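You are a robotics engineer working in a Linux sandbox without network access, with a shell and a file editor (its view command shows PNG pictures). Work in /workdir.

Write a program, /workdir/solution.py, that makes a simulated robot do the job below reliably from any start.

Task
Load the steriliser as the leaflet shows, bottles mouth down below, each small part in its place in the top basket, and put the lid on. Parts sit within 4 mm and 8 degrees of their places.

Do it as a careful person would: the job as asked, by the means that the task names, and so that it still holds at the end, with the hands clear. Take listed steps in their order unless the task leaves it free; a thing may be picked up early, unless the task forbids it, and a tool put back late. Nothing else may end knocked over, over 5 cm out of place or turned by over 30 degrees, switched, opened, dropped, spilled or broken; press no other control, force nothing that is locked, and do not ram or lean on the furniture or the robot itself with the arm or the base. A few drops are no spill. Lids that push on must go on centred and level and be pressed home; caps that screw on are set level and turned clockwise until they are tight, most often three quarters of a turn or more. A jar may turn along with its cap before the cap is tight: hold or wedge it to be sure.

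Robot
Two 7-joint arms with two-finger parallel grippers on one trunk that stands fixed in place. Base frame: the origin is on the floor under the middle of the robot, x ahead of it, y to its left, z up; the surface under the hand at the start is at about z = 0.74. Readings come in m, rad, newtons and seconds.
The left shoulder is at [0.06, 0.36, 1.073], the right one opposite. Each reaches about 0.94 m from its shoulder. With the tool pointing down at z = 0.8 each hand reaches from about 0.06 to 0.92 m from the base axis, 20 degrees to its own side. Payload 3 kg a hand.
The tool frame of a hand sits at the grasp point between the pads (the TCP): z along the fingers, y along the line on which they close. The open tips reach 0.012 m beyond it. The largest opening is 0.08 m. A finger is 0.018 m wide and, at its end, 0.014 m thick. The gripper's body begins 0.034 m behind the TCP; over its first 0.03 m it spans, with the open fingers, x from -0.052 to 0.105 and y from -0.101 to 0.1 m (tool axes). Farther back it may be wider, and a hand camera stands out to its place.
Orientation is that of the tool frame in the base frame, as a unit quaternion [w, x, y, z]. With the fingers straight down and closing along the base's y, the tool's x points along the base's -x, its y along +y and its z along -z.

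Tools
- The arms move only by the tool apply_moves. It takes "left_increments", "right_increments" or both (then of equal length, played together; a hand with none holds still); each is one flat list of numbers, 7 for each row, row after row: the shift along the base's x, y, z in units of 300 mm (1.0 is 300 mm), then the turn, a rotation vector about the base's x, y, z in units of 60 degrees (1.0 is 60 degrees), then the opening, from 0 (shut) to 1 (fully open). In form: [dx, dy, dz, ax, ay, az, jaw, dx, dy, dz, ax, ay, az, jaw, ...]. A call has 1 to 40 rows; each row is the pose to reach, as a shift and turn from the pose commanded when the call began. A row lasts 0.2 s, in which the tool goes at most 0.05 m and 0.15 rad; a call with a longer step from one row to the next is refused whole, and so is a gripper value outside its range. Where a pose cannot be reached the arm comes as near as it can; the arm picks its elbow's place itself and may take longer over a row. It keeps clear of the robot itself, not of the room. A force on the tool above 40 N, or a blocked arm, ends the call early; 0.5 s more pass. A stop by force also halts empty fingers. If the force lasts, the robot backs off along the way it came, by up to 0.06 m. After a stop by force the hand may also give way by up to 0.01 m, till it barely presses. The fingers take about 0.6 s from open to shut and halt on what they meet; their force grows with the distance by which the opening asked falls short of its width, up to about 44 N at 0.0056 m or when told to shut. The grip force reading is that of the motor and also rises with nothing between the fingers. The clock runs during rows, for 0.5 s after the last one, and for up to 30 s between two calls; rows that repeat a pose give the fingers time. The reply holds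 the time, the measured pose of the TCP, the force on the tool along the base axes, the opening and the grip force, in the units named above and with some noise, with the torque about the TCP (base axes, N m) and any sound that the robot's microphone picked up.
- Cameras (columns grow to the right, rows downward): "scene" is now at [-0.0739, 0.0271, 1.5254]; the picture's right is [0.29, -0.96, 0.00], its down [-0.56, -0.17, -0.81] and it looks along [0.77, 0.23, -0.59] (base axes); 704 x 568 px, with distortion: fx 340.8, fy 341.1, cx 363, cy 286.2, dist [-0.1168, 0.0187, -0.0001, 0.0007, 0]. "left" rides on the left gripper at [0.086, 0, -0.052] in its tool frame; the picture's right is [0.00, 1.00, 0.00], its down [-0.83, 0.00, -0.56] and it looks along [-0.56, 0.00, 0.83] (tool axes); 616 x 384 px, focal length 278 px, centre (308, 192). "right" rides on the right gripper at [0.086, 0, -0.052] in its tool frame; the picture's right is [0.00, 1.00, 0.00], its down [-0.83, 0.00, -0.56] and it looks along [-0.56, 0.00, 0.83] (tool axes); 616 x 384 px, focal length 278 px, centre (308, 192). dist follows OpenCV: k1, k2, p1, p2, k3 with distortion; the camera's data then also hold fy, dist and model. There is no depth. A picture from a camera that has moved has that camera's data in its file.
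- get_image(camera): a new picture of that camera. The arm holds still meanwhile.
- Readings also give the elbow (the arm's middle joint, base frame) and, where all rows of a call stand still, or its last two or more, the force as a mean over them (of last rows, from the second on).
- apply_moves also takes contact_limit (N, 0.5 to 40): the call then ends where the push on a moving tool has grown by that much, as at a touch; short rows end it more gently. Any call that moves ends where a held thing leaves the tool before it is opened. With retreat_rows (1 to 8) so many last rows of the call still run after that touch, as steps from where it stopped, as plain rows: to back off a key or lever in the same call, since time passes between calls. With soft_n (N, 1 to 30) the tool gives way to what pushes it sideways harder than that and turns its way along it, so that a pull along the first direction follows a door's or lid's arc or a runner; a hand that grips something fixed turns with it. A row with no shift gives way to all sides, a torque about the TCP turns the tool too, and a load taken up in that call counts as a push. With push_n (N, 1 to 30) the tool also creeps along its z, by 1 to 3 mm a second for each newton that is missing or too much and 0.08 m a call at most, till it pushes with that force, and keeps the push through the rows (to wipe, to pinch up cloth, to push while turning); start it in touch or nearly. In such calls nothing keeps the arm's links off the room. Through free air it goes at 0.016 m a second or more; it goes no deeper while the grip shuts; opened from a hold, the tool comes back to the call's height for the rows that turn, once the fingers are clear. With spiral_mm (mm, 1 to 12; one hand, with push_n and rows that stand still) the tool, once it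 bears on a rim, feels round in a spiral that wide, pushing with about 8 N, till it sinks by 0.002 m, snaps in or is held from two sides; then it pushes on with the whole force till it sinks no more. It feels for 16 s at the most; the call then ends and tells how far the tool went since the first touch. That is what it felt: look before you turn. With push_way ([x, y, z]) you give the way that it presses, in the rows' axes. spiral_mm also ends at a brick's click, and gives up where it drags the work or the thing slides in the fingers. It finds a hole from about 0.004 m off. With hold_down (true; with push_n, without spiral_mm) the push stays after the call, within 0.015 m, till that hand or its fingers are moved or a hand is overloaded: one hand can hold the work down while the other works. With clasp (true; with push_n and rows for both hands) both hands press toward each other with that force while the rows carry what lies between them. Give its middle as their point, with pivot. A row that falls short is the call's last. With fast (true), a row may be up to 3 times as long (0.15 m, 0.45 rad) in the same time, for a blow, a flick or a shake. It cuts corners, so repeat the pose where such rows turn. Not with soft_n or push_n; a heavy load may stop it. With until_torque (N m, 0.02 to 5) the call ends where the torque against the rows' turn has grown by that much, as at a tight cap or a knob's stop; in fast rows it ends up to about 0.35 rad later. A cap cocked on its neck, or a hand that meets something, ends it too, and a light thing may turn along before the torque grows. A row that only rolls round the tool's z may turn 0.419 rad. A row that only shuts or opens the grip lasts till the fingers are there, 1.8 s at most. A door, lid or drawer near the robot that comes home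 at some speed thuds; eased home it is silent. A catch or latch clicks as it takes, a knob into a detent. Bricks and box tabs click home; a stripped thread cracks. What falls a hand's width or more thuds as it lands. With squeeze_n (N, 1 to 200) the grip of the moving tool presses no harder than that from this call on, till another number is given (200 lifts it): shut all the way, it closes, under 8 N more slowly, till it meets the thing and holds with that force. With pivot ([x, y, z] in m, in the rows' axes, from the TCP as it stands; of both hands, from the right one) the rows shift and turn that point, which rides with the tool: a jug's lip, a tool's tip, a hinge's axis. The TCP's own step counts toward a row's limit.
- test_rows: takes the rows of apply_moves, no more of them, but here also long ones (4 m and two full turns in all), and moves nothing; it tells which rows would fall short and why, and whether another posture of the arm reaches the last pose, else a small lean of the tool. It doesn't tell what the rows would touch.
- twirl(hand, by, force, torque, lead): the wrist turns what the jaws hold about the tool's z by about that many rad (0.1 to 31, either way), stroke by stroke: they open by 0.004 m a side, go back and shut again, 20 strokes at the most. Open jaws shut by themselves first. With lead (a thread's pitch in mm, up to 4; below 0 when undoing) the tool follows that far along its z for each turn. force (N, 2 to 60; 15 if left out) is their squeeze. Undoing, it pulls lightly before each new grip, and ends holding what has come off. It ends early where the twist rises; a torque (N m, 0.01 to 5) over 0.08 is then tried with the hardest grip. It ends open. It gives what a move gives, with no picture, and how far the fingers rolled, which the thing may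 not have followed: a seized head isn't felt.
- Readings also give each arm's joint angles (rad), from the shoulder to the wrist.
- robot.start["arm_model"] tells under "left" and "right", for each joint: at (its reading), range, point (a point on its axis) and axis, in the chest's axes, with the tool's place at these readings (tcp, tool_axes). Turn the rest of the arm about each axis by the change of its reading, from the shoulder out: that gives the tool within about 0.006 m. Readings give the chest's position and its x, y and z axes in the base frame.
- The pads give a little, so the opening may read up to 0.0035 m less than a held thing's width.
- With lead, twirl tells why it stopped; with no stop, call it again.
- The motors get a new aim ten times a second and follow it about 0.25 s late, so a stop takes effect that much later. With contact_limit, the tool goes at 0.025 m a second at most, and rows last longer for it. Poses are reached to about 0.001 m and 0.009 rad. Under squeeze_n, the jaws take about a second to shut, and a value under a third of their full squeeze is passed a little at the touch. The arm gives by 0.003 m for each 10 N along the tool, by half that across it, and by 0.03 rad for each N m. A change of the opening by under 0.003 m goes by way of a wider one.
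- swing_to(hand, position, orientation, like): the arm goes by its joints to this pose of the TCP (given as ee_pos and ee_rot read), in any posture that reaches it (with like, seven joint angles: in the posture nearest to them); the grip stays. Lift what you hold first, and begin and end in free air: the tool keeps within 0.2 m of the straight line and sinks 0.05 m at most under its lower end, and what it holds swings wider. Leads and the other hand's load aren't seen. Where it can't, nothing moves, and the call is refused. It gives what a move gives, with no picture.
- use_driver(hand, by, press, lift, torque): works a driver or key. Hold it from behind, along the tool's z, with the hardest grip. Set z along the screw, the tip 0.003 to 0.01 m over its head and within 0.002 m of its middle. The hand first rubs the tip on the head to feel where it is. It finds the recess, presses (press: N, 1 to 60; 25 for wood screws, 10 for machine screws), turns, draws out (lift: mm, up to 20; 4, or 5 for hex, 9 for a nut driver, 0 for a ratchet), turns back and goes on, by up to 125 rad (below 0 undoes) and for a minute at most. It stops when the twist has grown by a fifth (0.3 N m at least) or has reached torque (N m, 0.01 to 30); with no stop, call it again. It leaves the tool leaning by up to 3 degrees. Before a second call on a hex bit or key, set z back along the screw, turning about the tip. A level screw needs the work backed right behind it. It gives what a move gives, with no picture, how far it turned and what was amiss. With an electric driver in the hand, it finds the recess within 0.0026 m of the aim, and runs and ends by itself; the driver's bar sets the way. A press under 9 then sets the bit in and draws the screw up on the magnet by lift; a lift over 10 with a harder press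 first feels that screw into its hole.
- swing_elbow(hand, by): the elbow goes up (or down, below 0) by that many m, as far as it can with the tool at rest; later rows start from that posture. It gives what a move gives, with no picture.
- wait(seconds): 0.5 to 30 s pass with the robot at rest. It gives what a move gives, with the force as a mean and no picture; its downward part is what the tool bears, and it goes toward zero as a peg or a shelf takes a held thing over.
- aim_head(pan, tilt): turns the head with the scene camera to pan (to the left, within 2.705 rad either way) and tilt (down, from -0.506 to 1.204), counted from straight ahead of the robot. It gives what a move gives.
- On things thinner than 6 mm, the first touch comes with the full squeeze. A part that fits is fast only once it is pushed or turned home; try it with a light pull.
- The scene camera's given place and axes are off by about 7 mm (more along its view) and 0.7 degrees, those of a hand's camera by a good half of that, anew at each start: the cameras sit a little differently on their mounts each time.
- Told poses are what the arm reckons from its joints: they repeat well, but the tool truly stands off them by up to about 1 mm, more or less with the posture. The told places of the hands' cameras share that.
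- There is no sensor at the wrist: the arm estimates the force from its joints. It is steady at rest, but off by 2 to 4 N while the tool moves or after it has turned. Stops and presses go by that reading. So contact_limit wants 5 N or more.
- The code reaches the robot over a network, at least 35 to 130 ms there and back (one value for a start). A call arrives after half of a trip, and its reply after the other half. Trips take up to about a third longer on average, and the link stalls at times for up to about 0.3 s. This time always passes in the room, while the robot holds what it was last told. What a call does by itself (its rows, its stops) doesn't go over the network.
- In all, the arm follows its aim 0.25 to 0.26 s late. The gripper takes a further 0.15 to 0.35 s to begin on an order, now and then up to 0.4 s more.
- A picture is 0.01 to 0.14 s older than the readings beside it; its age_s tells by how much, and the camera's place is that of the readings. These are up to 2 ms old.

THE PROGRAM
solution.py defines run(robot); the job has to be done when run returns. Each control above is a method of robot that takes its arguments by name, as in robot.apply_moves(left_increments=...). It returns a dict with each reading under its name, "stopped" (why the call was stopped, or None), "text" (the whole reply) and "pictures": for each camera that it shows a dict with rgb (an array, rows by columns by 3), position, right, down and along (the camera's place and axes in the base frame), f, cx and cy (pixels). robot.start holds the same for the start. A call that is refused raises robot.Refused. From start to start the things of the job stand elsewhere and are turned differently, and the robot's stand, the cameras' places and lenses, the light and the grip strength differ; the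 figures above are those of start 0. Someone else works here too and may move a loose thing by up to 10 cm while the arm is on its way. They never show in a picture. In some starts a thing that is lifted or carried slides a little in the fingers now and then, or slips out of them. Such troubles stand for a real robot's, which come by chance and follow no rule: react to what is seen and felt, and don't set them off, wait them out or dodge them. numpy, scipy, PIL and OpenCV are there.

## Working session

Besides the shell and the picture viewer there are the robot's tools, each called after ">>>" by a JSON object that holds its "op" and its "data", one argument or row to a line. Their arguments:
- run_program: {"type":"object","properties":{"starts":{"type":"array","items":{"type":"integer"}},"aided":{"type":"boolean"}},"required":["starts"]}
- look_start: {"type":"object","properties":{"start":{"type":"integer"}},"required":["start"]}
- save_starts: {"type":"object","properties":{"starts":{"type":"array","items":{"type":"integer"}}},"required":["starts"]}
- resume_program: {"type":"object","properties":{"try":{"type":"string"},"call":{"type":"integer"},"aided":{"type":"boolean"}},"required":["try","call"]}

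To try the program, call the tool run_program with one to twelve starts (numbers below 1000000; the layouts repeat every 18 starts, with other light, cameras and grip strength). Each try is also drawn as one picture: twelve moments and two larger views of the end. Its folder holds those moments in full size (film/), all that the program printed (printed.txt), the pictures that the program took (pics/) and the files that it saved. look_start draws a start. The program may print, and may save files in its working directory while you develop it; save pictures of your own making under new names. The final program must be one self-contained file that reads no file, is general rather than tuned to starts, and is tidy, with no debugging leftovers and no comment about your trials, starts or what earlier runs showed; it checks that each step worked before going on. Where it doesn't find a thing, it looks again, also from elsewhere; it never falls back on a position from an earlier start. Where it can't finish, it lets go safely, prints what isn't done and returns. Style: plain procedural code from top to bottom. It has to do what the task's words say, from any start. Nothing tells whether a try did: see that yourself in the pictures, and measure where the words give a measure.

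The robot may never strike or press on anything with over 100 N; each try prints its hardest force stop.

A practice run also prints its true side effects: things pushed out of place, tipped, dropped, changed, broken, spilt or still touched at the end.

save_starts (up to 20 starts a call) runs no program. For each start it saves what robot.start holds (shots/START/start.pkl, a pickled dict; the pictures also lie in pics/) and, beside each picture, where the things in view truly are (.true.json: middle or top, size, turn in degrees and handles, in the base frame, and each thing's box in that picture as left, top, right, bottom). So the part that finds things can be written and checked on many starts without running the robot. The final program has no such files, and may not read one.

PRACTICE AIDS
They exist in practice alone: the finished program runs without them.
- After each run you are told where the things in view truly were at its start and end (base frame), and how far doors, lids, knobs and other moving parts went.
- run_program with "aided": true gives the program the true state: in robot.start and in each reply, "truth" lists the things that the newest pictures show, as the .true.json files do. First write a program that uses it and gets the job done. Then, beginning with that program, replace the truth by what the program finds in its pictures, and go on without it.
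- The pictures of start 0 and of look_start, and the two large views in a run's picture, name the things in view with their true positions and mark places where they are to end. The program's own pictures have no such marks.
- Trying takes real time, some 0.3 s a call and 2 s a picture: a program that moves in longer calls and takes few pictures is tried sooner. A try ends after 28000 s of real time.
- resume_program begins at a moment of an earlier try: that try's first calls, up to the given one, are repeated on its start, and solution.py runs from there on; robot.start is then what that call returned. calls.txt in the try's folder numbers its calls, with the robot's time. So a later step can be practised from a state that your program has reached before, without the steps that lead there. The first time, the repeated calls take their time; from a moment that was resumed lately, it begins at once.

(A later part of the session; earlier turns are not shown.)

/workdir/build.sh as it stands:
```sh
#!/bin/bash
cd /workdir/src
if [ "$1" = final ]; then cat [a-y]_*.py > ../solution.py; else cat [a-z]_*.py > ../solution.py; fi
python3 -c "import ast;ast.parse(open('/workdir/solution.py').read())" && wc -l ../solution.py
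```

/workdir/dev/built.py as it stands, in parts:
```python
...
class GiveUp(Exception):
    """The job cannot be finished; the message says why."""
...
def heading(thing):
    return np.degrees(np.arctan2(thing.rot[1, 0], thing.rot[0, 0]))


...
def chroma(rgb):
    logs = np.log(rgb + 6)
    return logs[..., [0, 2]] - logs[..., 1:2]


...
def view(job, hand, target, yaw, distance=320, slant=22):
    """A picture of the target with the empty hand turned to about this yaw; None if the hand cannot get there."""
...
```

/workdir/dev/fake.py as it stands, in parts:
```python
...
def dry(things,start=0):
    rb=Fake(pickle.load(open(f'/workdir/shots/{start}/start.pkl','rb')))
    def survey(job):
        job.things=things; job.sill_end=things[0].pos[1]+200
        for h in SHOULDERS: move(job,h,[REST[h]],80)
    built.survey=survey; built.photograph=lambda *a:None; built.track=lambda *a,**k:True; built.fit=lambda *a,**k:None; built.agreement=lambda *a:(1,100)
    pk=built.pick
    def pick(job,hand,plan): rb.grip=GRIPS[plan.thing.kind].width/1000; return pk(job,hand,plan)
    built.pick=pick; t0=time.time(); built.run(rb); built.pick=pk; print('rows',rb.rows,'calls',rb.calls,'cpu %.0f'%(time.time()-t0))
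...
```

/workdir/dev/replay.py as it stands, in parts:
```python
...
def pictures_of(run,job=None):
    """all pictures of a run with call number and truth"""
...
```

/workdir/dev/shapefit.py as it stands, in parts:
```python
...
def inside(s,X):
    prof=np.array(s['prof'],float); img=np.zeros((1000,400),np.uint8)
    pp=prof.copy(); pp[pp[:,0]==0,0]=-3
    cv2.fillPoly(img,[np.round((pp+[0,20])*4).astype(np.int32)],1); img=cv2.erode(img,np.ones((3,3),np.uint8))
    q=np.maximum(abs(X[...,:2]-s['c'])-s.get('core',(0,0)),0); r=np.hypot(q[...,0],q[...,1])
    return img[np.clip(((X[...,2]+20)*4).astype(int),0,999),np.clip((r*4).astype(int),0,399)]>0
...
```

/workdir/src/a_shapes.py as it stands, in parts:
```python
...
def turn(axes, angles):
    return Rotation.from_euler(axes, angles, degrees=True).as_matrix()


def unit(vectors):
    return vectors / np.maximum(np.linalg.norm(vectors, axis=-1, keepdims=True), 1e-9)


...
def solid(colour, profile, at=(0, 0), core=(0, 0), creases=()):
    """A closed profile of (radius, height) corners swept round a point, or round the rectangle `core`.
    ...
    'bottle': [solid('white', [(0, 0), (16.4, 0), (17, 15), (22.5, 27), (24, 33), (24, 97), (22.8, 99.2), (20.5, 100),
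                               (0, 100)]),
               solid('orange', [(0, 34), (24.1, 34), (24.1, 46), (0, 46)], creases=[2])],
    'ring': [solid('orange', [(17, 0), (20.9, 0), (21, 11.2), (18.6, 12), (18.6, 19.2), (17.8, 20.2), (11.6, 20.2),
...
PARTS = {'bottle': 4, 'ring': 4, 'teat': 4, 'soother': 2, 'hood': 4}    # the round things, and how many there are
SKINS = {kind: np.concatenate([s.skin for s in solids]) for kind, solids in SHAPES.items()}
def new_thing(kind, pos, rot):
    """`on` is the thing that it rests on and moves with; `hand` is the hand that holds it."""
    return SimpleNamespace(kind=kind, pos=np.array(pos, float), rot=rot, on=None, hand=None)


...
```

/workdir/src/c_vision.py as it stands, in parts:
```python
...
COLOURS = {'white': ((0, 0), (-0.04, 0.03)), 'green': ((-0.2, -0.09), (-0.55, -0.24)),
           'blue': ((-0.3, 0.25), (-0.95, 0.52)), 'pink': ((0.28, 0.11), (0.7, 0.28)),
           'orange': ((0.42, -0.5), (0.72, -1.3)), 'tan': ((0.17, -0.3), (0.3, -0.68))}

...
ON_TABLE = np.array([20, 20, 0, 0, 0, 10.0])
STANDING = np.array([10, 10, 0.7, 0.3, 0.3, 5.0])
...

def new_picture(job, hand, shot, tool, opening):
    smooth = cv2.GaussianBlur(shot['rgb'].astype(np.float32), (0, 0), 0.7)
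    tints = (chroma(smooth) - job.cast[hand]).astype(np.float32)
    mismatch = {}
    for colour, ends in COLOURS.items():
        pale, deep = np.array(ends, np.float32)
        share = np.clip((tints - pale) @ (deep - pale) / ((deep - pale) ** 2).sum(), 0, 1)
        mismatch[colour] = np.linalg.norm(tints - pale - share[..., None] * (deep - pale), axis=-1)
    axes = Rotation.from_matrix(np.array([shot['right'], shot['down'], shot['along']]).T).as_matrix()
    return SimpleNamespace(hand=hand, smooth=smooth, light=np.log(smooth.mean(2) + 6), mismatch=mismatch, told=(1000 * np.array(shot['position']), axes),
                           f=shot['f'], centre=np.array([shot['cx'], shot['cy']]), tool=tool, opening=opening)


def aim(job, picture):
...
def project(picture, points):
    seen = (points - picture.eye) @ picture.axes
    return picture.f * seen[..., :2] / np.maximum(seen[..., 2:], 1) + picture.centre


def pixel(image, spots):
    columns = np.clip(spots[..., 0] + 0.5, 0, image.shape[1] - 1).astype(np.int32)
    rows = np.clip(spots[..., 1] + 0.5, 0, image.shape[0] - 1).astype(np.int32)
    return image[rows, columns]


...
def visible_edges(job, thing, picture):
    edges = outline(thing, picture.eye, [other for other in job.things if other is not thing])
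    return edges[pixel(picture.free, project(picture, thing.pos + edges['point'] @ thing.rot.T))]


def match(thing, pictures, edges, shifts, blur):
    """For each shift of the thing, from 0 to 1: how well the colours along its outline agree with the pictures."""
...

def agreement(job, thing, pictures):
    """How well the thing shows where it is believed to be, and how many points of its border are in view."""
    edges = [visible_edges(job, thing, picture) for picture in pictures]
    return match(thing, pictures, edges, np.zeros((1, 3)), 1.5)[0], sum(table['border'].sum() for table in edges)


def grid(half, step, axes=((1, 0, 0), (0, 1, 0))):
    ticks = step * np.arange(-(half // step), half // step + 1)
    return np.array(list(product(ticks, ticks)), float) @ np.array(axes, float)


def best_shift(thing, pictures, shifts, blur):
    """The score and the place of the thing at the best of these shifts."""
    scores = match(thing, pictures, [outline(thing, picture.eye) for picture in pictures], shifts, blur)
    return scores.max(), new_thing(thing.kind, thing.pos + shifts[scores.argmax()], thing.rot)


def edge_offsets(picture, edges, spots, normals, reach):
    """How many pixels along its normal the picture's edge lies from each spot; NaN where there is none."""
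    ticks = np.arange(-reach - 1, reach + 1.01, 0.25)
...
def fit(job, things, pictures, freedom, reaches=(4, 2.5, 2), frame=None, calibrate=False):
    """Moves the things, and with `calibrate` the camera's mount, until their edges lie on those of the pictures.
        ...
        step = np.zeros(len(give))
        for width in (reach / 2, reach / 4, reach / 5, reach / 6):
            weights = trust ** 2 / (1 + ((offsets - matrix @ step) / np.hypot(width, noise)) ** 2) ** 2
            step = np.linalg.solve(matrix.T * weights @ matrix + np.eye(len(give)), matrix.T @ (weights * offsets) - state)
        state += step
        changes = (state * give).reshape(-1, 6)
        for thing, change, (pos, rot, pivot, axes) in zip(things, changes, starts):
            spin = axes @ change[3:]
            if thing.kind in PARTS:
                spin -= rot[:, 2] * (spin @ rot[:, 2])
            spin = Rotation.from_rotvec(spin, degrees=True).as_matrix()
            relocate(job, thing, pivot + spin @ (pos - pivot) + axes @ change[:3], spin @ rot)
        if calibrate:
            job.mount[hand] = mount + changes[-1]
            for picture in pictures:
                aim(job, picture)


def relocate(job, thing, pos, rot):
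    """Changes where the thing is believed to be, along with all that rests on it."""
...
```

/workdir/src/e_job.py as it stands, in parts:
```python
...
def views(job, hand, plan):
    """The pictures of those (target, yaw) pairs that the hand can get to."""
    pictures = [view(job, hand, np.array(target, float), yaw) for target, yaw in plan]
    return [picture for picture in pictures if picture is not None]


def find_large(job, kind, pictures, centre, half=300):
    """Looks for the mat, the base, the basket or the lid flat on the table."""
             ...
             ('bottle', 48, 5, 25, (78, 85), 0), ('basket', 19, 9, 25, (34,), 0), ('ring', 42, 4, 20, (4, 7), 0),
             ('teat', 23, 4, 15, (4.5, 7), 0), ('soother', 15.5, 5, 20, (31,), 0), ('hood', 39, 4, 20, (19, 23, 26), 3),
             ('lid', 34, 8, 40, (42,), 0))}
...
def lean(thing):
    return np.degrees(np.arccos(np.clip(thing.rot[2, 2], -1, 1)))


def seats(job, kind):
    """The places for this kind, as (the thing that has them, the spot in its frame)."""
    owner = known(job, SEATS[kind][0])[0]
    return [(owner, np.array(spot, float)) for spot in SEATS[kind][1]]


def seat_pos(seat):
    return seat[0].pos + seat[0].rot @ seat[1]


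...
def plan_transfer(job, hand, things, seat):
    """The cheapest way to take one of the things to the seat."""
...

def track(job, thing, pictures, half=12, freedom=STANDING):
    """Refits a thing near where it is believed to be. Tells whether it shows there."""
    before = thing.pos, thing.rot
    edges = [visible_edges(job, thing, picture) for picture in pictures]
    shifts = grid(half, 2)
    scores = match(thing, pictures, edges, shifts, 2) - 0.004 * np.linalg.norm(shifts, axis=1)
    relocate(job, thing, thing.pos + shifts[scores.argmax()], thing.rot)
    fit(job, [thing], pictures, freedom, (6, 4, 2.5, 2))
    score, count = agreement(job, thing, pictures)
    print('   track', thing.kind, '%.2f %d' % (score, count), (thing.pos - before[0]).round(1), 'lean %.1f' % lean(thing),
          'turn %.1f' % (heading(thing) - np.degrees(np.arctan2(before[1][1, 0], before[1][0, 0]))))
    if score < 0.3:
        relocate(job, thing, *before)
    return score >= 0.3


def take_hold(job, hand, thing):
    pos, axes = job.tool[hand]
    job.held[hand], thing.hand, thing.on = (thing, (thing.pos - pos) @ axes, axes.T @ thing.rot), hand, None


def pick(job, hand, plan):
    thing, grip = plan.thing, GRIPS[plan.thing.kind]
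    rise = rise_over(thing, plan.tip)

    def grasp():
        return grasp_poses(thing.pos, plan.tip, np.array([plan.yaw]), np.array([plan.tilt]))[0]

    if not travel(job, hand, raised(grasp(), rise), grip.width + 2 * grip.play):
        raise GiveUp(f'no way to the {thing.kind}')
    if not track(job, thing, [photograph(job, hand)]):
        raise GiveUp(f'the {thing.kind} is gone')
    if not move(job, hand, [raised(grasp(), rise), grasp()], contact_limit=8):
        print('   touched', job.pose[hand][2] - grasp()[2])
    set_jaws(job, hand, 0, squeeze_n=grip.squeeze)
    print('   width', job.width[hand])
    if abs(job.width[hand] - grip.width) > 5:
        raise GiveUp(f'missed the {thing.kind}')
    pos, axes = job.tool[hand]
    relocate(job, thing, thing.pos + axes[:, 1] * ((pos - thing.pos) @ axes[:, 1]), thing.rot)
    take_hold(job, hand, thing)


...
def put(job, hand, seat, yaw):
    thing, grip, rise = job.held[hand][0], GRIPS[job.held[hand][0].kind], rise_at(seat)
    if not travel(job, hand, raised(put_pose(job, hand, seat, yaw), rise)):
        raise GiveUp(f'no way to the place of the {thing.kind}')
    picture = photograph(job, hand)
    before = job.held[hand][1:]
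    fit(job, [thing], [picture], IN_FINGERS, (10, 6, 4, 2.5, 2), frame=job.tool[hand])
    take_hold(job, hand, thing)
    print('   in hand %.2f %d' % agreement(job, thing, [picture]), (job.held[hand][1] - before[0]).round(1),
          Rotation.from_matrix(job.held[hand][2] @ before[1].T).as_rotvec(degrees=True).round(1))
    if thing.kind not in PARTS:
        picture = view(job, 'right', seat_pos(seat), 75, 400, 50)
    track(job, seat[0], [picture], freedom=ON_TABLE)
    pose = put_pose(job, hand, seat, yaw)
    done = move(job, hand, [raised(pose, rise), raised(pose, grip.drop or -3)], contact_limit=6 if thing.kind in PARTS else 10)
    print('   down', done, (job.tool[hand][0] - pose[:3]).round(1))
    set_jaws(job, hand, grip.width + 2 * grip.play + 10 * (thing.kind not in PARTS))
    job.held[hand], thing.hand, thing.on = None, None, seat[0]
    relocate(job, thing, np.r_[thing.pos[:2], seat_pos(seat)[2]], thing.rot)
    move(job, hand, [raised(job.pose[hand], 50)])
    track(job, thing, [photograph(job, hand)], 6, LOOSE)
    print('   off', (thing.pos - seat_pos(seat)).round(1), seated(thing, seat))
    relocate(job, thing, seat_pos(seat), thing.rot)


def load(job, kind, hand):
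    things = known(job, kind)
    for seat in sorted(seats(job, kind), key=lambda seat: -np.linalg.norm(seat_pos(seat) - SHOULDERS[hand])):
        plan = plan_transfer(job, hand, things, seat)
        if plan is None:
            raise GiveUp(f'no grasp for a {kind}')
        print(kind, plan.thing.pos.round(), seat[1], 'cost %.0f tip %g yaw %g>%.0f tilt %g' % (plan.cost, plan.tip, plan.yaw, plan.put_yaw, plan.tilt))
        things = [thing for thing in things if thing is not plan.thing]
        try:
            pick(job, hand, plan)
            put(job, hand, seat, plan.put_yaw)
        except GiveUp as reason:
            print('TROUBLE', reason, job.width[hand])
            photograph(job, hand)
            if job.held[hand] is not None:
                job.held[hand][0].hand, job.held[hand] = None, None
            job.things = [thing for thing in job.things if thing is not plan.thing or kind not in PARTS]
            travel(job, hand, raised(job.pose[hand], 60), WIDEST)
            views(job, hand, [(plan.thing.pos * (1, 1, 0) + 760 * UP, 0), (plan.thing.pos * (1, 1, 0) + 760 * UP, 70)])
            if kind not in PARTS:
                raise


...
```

View /tmp/a.png

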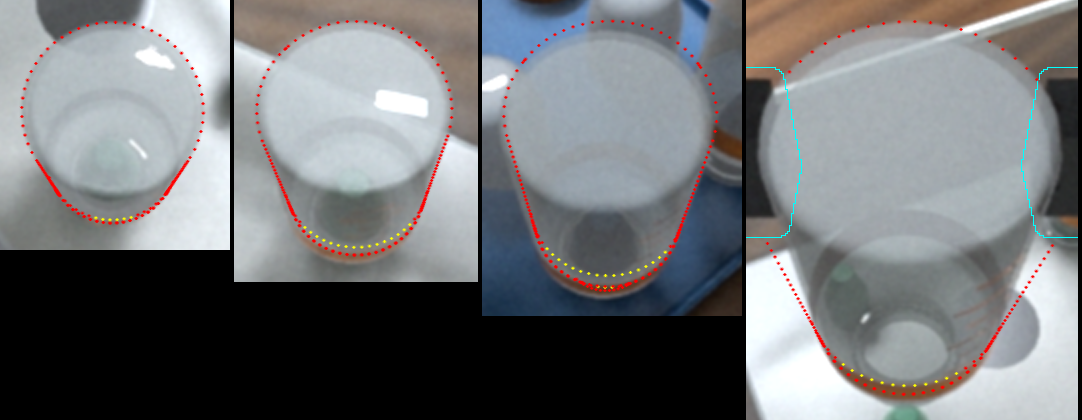

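```bash
cd /workdir && python - <<'E'
s=open('src/c_vision.py').read()
s=s.replace("""    axes = Rotation.from_matrix(np.array([shot['right'], shot['down'], shot['along']]).T).as_matrix()
    return SimpleNamespace(hand=hand, smooth=smooth, light=np.log(smooth.mean(2) + 6), mismatch=mismatch, told=(1000 * np.array(shot['position']), axes),
                           f=shot['f'], centre=np.array([shot['cx'], shot['cy']]), tool=tool, opening=opening)
""","""    axes = Rotation.from_matrix(np.array([shot['right'], shot['down'], shot['along']]).T).as_matrix()
    return SimpleNamespace(hand=hand, smooth=smooth, light=np.log(smooth.mean(2) + 6), mismatch=mismatch,
                           grain=edge_directions(smooth), told=(1000 * np.array(shot['position']), axes),
                           f=shot['f'], centre=np.array([shot['cx'], shot['cy']]), tool=tool, opening=opening)
""")
s=s.replace("""def new_picture(""","""def edge_directions(smooth):
    \"\"\"For each pixel a complex number: twice the angle of the edge through it, and up to 1 long if it is distinct.\"\"\"
    slope = cv2.Sobel(smooth, -1, 1, 0) + 1j * cv2.Sobel(smooth, -1, 0, 1)
    square = (slope ** 2).sum(2)
    real, imaginary, power = (cv2.GaussianBlur(layer.astype(np.float32), (0, 0), 0.8)
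                              for layer in (square.real, square.imag, (abs(slope) ** 2).sum(2)))
    return (real + 1j * imaginary) / (power + 3 * np.quantile(power, 0.25))


def new_picture(""")
s=s.replace("""def agreement(job, thing, pictures):
    \"\"\"How well the thing shows where it is believed to be, and how many points of its border are in view.\"\"\"
    edges = [visible_edges(job, thing, picture) for picture in pictures]
    return match(thing, pictures, edges, np.zeros((1, 3)), 1.5)[0], sum(table['border'].sum() for table in edges)
""","""def agreement(job, thing, pictures):
    \"\"\"How well the thing shows where it is believed to be, and how many points of its border are in view.\"\"\"
    edges = [visible_edges(job, thing, picture) for picture in pictures]
    return match(thing, pictures, edges, np.zeros((1, 3)), 1.5)[0], sum(table['border'].sum() for table in edges)


def evidence(job, thing, pictures):
    \"\"\"From 0 to 1: how much of the thing's outline shows as edges, with its colour inside. Also how much is in view.\"\"\"
    lines, tints = [], []
    for picture in pictures:
        edges = visible_edges(job, thing, picture)
        points, across = thing.pos + edges['point'] @ thing.rot.T, edges['across'] @ thing.rot.T
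        spots, inner = project(picture, points), project(picture, points - 1.5 * across)
        lines += list((pixel(picture.grain, spots) * (unit(inner - spots) @ (1, -1j)) ** 2).real)
        for colour in COLOURS:
            rows = edges['border'] & (edges['colour'] == colour)
            tints += list(np.exp(-(pixel(picture.mismatch[colour], inner[rows]) / 0.25) ** 2))
    return sum(lines) / (len(lines) + 1), sum(tints) / (len(tints) + 1), len(lines)
""")
open('src/c_vision.py','w').write(s)
s=open('src/a_shapes.py').read()
s=s.replace("""                               (0, 100)]),
               solid('orange'""","""                               (0, 100)], creases=[6]),
               solid('orange'""")
open('src/a_shapes.py','w').write(s)
E
cat > dev/truth.py <<'E'
from replay import *
NAMES={'steriliser base':'base','washed bottle':'bottle','washed hood':'hood','washed ring':'ring','latex teat':'teat','dummy':'soother','top basket':'basket','steriliser lid':'lid'}
H={k:SKINS[k][:,2].max() for k in SKINS}
def true_things(truth,maxtilt=2):
    out=[]
    for t in truth or []:
        k=NAMES.get(t['name'])
        if k and t['tilt']<=maxtilt:
            p=np.array(t['centre'])*1000; p[2]-=H[k]/2; out.append(new_thing(k,p,turn('z',t['yaw'])))
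    return out
def mounts(run):
    L=[l for l in open(glob.glob('/workdir/runs/%03d_start%s/printed.txt'%(int(run.split('.')[0]),run.split('.')[1]))[0])]
    f=lambda l:np.array(l[l.index('[')+1:l.index(']')].split(),float)
    return {'left':f([l for l in L if l.startswith('left [')][0]),'right':f([l for l in L if l.startswith('[')][0])}
E
cat > dev/t8.py <<'E'
from truth import *
R={}
rng=np.random.default_rng(0)
for run in sys.argv[1].split(','):
    job,out,get=pictures_of(run); job.mount=mounts(run); ever=[]
    for k in range(11,len(out)):
        if out[k][1]!='right': continue
        p=get(k); T=true_things(p.truth); job.things=T
        for t in T:
            if t.kind in PARTS and np.linalg.norm(t.pos-p.tool[0])>0 and not any(o.kind==t.kind and np.linalg.norm(o.pos-t.pos)<8 for o in ever) and t.pos[2]<900: ever.append(new_thing(t.kind,t.pos,t.rot))
        for t in list(T):
            if t.kind in PARTS and np.linalg.norm(t.pos[:2]-p.tool[0][:2])<30:
                pos,rot=t.pos,t.rot; where='hand' if pos[2]>900 else 'mat' if pos[2]<760 else 'seat'
                fit(job,[t],[p],np.array([1,1,1,1,1,1.]),(4,2.5,2)); e=evidence(job,t,[p])
                R.setdefault((t.kind,where,'true'),[]).append(e+(np.linalg.norm(t.pos-pos),))
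                a=rng.uniform(0,6.3); t.pos=pos+9*np.array([np.cos(a),np.sin(a),0]); t.rot=rot; q=t.pos
                fit(job,[t],[p],np.array([2,2,1,1,1,1.]),(4,2.5,2)); R.setdefault((t.kind,where,'shifted'),[]).append(evidence(job,t,[p])+(np.linalg.norm(t.pos-q),)); t.pos,t.rot=pos,rot
        for o in ever:
            if len(p.truth)<16 and not any(np.linalg.norm(o.pos-t.pos)<20 for t in T):
                t=new_thing(o.kind,o.pos,o.rot)
                if evidence(job,t,[p])[2]>40:
                    fit(job,[t],[p],np.array([2,2,1,1,1,1.]),(4,2.5,2)); R.setdefault((t.kind,'any','absent'),[]).append(evidence(job,t,[p])+(0,))
for k in sorted(R):
    a=np.array(R[k]); q=lambda v:' '.join('%.2f'%x for x in np.quantile(v,(0,.1,.5,.9,1)))
    print('%-8s %-5s %-8s %3d'%(*k,len(a)),'edge',q(a[:,0]),'| tint',q(a[:,1]),'| n %d  d %.1f'%(np.median(a[:,2]),a[:,3].max()))
E
time python dev/t8.py 7.0,7.2,7.5,7.7
```

```text
bottle   hand  shifted   16 edge 0.07 0.09 0.21 0.32 0.34 | tint 0.49 0.56 0.64 0.68 0.71 | n 203  d 1.5
bottle   hand  true      16 edge 0.65 0.69 0.80 0.88 0.90 | tint 0.58 0.58 0.66 0.72 0.75 | n 184  d 1.6
bottle   mat   shifted   12 edge 0.09 0.12 0.22 0.40 0.42 | tint 0.40 0.42 0.46 0.59 0.66 | n 240  d 2.6
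bottle   mat   true      12 edge 0.84 0.84 0.88 0.90 0.94 | tint 0.63 0.63 0.70 0.74 0.75 | n 241  d 1.2
bottle   seat  shifted   26 edge -0.15 -0.10 0.08 0.27 0.38 | tint 0.10 0.12 0.67 0.76 0.86 | n 227  d 4.1
bottle   seat  true      26 edge -0.15 -0.09 0.75 0.87 0.89 | tint 0.09 0.12 0.65 0.75 0.91 | n 228  d 1.5
hood     hand  shifted    7 edge 0.02 0.03 0.11 0.21 0.23 | tint 0.65 0.66 0.73 0.82 0.87 | n 74  d 1.5
hood     hand  true       7 edge 0.77 0.77 0.82 0.84 0.86 | tint 0.97 0.97 0.97 0.98 0.98 | n 71  d 1.1
hood     mat   shifted    8 edge 0.07 0.09 0.21 0.93 0.93 | tint 0.53 0.53 0.63 0.98 0.98 | n 92  d 8.6
hood     mat   true       8 edge 0.93 0.93 0.95 0.97 0.97 | tint 0.98 0.98 0.98 0.99 0.99 | n 94  d 1.2
hood     seat  shifted    7 edge 0.01 0.05 0.14 0.28 0.35 | tint 0.57 0.58 0.62 0.66 0.67 | n 90  d 1.4
hood     seat  true       7 edge 0.80 0.81 0.85 0.87 0.90 | tint 0.98 0.98 0.98 0.99 0.99 | n 90  d 1.1
ring     hand  shifted   12 edge 0.07 0.10 0.24 0.28 0.31 | tint 0.37 0.43 0.59 0.65 0.66 | n 131  d 1.3
ring     hand  true      12 edge 0.77 0.79 0.82 0.88 0.89 | tint 0.45 0.48 0.70 0.82 0.92 | n 130  d 1.4
ring     mat   shifted   12 edge 0.16 0.17 0.23 0.31 0.36 | tint 0.39 0.39 0.43 0.46 0.49 | n 182  d 2.5
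ring     mat   true      12 edge 0.83 0.83 0.84 0.87 0.92 | tint 0.60 0.66 0.75 0.81 0.93 | n 182  d 1.4
ring     seat  shifted    8 edge 0.08 0.14 0.24 0.45 0.46 | tint 0.31 0.37 0.51 0.59 0.60 | n 185  d 1.7
ring     seat  true       8 edge 0.45 0.54 0.66 0.71 0.74 | tint 0.52 0.53 0.80 0.89 0.89 | n 186  d 1.5
teat     hand  shifted    5 edge 0.05 0.09 0.20 0.28 0.29 | tint 0.51 0.59 0.77 0.85 0.90 | n 45  d 1.8
teat     hand  true       5 edge 0.71 0.73 0.77 0.88 0.88 | tint 0.95 0.96 0.96 0.97 0.98 | n 35  d 1.1
teat     mat   shifted    6 edge 0.02 0.04 0.13 0.23 0.26 | tint 0.27 0.27 0.39 0.55 0.69 | n 104  d 2.5
teat     mat   true       6 edge 0.82 0.82 0.84 0.86 0.86 | tint 0.95 0.95 0.97 0.97 0.97 | n 103  d 0.9
teat     seat  shifted    3 edge -0.04 -0.03 0.00 0.10 0.13 | tint 0.35 0.36 0.42 0.42 0.42 | n 103  d 0.6
teat     seat  true       3 edge 0.76 0.76 0.78 0.82 0.84 | tint 0.93 0.93 0.93 0.94 0.94 | n 103  d 0.6
real	0m9.943s
user	0m9.853s
sys	0m0.276s
```

```bash
cd /workdir && cat > dev/t9.py <<'E'
from truth import *
for run in sys.argv[1].split(','):
    job,out,get=pictures_of(run); job.mount=mounts(run); R={}
    for k in range(6,len(out),2):
        if out[k][1]!='right': continue
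        p=get(k); T=true_things(p.truth); job.things=T; tints=chroma(p.smooth)-job.cast['right']
        for t in T:
            if t.kind in PARTS and evidence(job,t,[p])[0]>0.5:
                e=visible_edges(job,t,p); e=e[e['border']]
                q=project(p,t.pos+(e['point']-1.8*e['across'])@t.rot.T)
                for c in np.unique(e['colour']): R.setdefault((t.kind,str(c)),[]).append(np.c_[pixel(tints,q),pixel(p.smooth.mean(2),q)][e['colour']==c])
        if k==6: R['wood','']=[np.c_[tints[10:60,200:400].reshape(-1,2),p.smooth.mean(2)[10:60,200:400].ravel()]]
    print(run,job.cast['right'].round(2))
    for k in sorted(R):
        a=np.concatenate(R[k]); a=a[np.argsort(a[:,1]*(1 if k[1]!='pink' else -1))]
        print('  %-8s %-7s'%k,' '.join('(%.2f %.2f %3d)'%tuple(np.median(c,0)) for c in np.array_split(a,5)))
E
python dev/t9.py 7.0,7.2,7.5,7.7
```

```text
7.0 [-0.04  0.02]
  bottle   orange  (0.52 -0.68  64) (0.48 -0.52  63) (0.40 -0.33  67) (0.03 -0.02  84) (0.02 -0.01  90)
  bottle   white   (0.34 -0.24  78) (0.03 -0.02  90) (0.00 -0.01  95) (-0.00 0.00 104) (-0.03 0.04  85)
  hood     white   (-0.00 0.01  88) (-0.01 0.02 116) (-0.01 0.03 109) (-0.02 0.04 102) (-0.04 0.06  95)
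  ring     orange  (0.49 -0.73  67) (0.47 -0.61  67) (0.45 -0.51  70) (0.42 -0.43  68) (0.39 -0.22  35)
  teat     tan     (0.21 -0.45  70) (0.21 -0.39  80) (0.20 -0.35  75) (0.18 -0.30  83) (0.15 -0.21  69)
  wood             (0.32 -0.32  95) (0.31 -0.29  97) (0.30 -0.26  97) (0.29 -0.24  97) (0.28 -0.22  96)
7.2 [-0.04  0.03]
  bottle   orange  (0.50 -0.59  71) (0.38 -0.32  75) (0.06 -0.04  92) (0.02 -0.02  99) (0.01 0.00  90)
  bottle   white   (0.22 -0.13  87) (0.02 -0.02  97) (-0.00 -0.01 111) (-0.00 0.00 119) (-0.02 0.04  93)
  hood     white   (-0.00 0.01 118) (-0.01 0.02 134) (-0.01 0.03 111) (-0.02 0.04 108) (-0.05 0.08  92)
  ring     orange  (0.51 -0.72  76) (0.49 -0.60  80) (0.46 -0.47  70) (0.41 -0.34  62) (0.34 -0.13  35)
  teat     tan     (0.23 -0.40  69) (0.21 -0.35  72) (0.20 -0.31  81) (0.18 -0.26  81) (0.13 -0.11  75)
  wood             (0.32 -0.32 104) (0.31 -0.29 107) (0.30 -0.27 113) (0.28 -0.24 116) (0.28 -0.22 102)
7.5 [-0.06  0.02]
  bottle   orange  (0.50 -0.61  69) (0.41 -0.37  78) (0.18 -0.10 100) (0.03 -0.03 118) (0.02 -0.01 119)
  bottle   white   (0.28 -0.19  92) (0.04 -0.04 111) (0.01 -0.02 122) (-0.01 -0.00 141) (-0.02 0.02 114)
  hood     white   (0.01 0.00 115) (-0.01 0.02 150) (-0.01 0.03 134) (-0.02 0.04 133) (-0.04 0.07 119)
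  ring     orange  (0.50 -0.70  92) (0.48 -0.56  94) (0.45 -0.41  87) (0.39 -0.28  58) (0.32 -0.07  40)
  teat     tan     (0.23 -0.40  73) (0.21 -0.35  85) (0.20 -0.30  92) (0.18 -0.26  84) (0.15 -0.17  79)
  wood             (0.32 -0.31 111) (0.30 -0.28 118) (0.29 -0.25 124) (0.29 -0.23 117) (0.26 -0.21 127)
7.7 [-0.06  0.01]
  bottle   orange  (0.48 -0.54  55) (0.43 -0.41  63) (0.28 -0.13  72) (0.03 -0.03  88) (0.01 0.00  85)
  bottle   white   (0.30 -0.16  73) (0.03 -0.03  88) (0.00 -0.01  96) (-0.01 0.00 102) (-0.04 0.05  82)
  hood     white   (-0.00 0.00  92) (-0.01 0.02 116) (-0.01 0.02 112) (-0.02 0.04  98) (-0.05 0.08  94)
  ring     orange  (0.51 -0.74  70) (0.45 -0.59  60) (0.42 -0.47  67) (0.40 -0.35  75) (0.33 -0.14  65)
  teat     tan     (0.20 -0.44  64) (0.21 -0.40  72) (0.20 -0.35  71) (0.19 -0.28  68) (0.15 -0.17  79)
  wood             (0.31 -0.31  86) (0.30 -0.28  92) (0.29 -0.26 102) (0.29 -0.25 100) (0.29 -0.22  89)
```

```bash
cd /workdir && python - <<'E'
s=open('src/c_vision.py').read()
s=s.replace("'orange': ((0.42, -0.5), (0.72, -1.3)), 'tan': ((0.17, -0.3), (0.3, -0.68))}","'orange': ((0.42, -0.35), (0.58, -1.0)), 'tan': ((0.16, -0.25), (0.26, -0.6))}")
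open('src/c_vision.py','w').write(s)
s=open('src/e_job.py').read()
a=s.index('def track('); b=s.index('def take_hold')
s=s[:a]+'''def track(job, thing, pictures, half=12, freedom=STANDING):
    """Refits a thing near where it is believed to be. Tells whether it shows there."""
    before = thing.pos, thing.rot
    fit(job, [thing], pictures, freedom, (4, 2.5, 2))
    score, tint, count = evidence(job, thing, pictures)
    if score < 0.6:
        print('   first %.2f' % score)
        relocate(job, thing, *before)
        edges = [visible_edges(job, thing, picture) for picture in pictures]
        shifts = grid(half, 2)
        scores = match(thing, pictures, edges, shifts, 2) - 0.004 * np.linalg.norm(shifts, axis=1)
        relocate(job, thing, thing.pos + shifts[scores.argmax()], thing.rot)
        fit(job, [thing], pictures, freedom, (8, 6, 4, 2.5, 2))
        score, tint, count = evidence(job, thing, pictures)
    print('   track', thing.kind, '%.2f %.2f %d' % (score, tint, count), (thing.pos - before[0]).round(1), 'lean %.1f' % lean(thing),
          'turn %.1f' % (heading(thing) - np.degrees(np.arctan2(before[1][1, 0], before[1][0, 0]))))
    if score < 0.5:
        relocate(job, thing, *before)
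    return score >= 0.5


'''+s[b:]
s=s.replace("""        raise GiveUp(f'the {thing.kind} is gone')
""","""        if thing.kind in PARTS:
            raise GiveUp(f'the {thing.kind} is gone')
        pictures = views(job, hand, [(thing.pos, 0), (thing.pos, -60)])
        found = find_large(job, thing.kind, pictures, thing.pos[:2])
        print('MOVED', found.pos - thing.pos, heading(found) - heading(thing))
        thing.pos, thing.rot = found.pos, found.rot
        fit(job, [thing], pictures, ON_TABLE, (12, 8, 5, 3, 2))
        new = plan_transfer(job, hand, [thing], seats(job, thing.kind)[0])
        vars(plan).update(vars(new))
        return pick(job, hand, plan)
""")
s=s.replace("""    print('   in hand %.2f %d' % agreement(job, thing, [picture])""","""    print('   in hand %.2f %.2f %d' % evidence(job, thing, [picture])""")
s=s.replace("""    if thing.kind not in PARTS:
        picture = view(job, 'right', seat_pos(seat), 75, 400, 50)
    track(job, seat[0], [picture], freedom=ON_TABLE)
""","""    if thing.kind in PARTS:
        track(job, seat[0], [picture], freedom=ON_TABLE if thing.kind == 'bottle' else STANDING)
""")
s=s.replace("""            raise GiveUp(f'no grasp for a {kind}')
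""","""            print('NOPLAN', kind, seat[1])
            continue
""")
s=s.replace("('teat', 23, 4, 15, (4.5, 7), 0)","('teat', 23, 4, 15, (4.5, 7, 9), 0)")
s=s.replace("        plan = plan_transfer(job, hand, things, seat)\n","        plan = plan_transfer(job, hand, things, seat) if things else None\n")
open('src/e_job.py','w').write(s)
E
./build.sh && python dev/fake.py 2>&1 | tail -3
```

```text
1051 ../solution.py
    edges = outline(thing, picture.eye, [other for other in job.things if other is not thing])
                           ^^^^^^^^^^^
AttributeError: 'NoneType' object has no attribute 'eye'
```

```bash
cd /workdir && sed -i "s/built.agreement=lambda \*a:(1,100)/built.agreement=lambda *a:(1,100); built.evidence=lambda *a:(1,1,100)/" dev/fake.py && python dev/fake.py 2>&1 | tail -3
```

```text
   down True [ 0.  0. -3.]
   off [0. 0. 0.] True
rows 1081 calls 148 cpu 16
```

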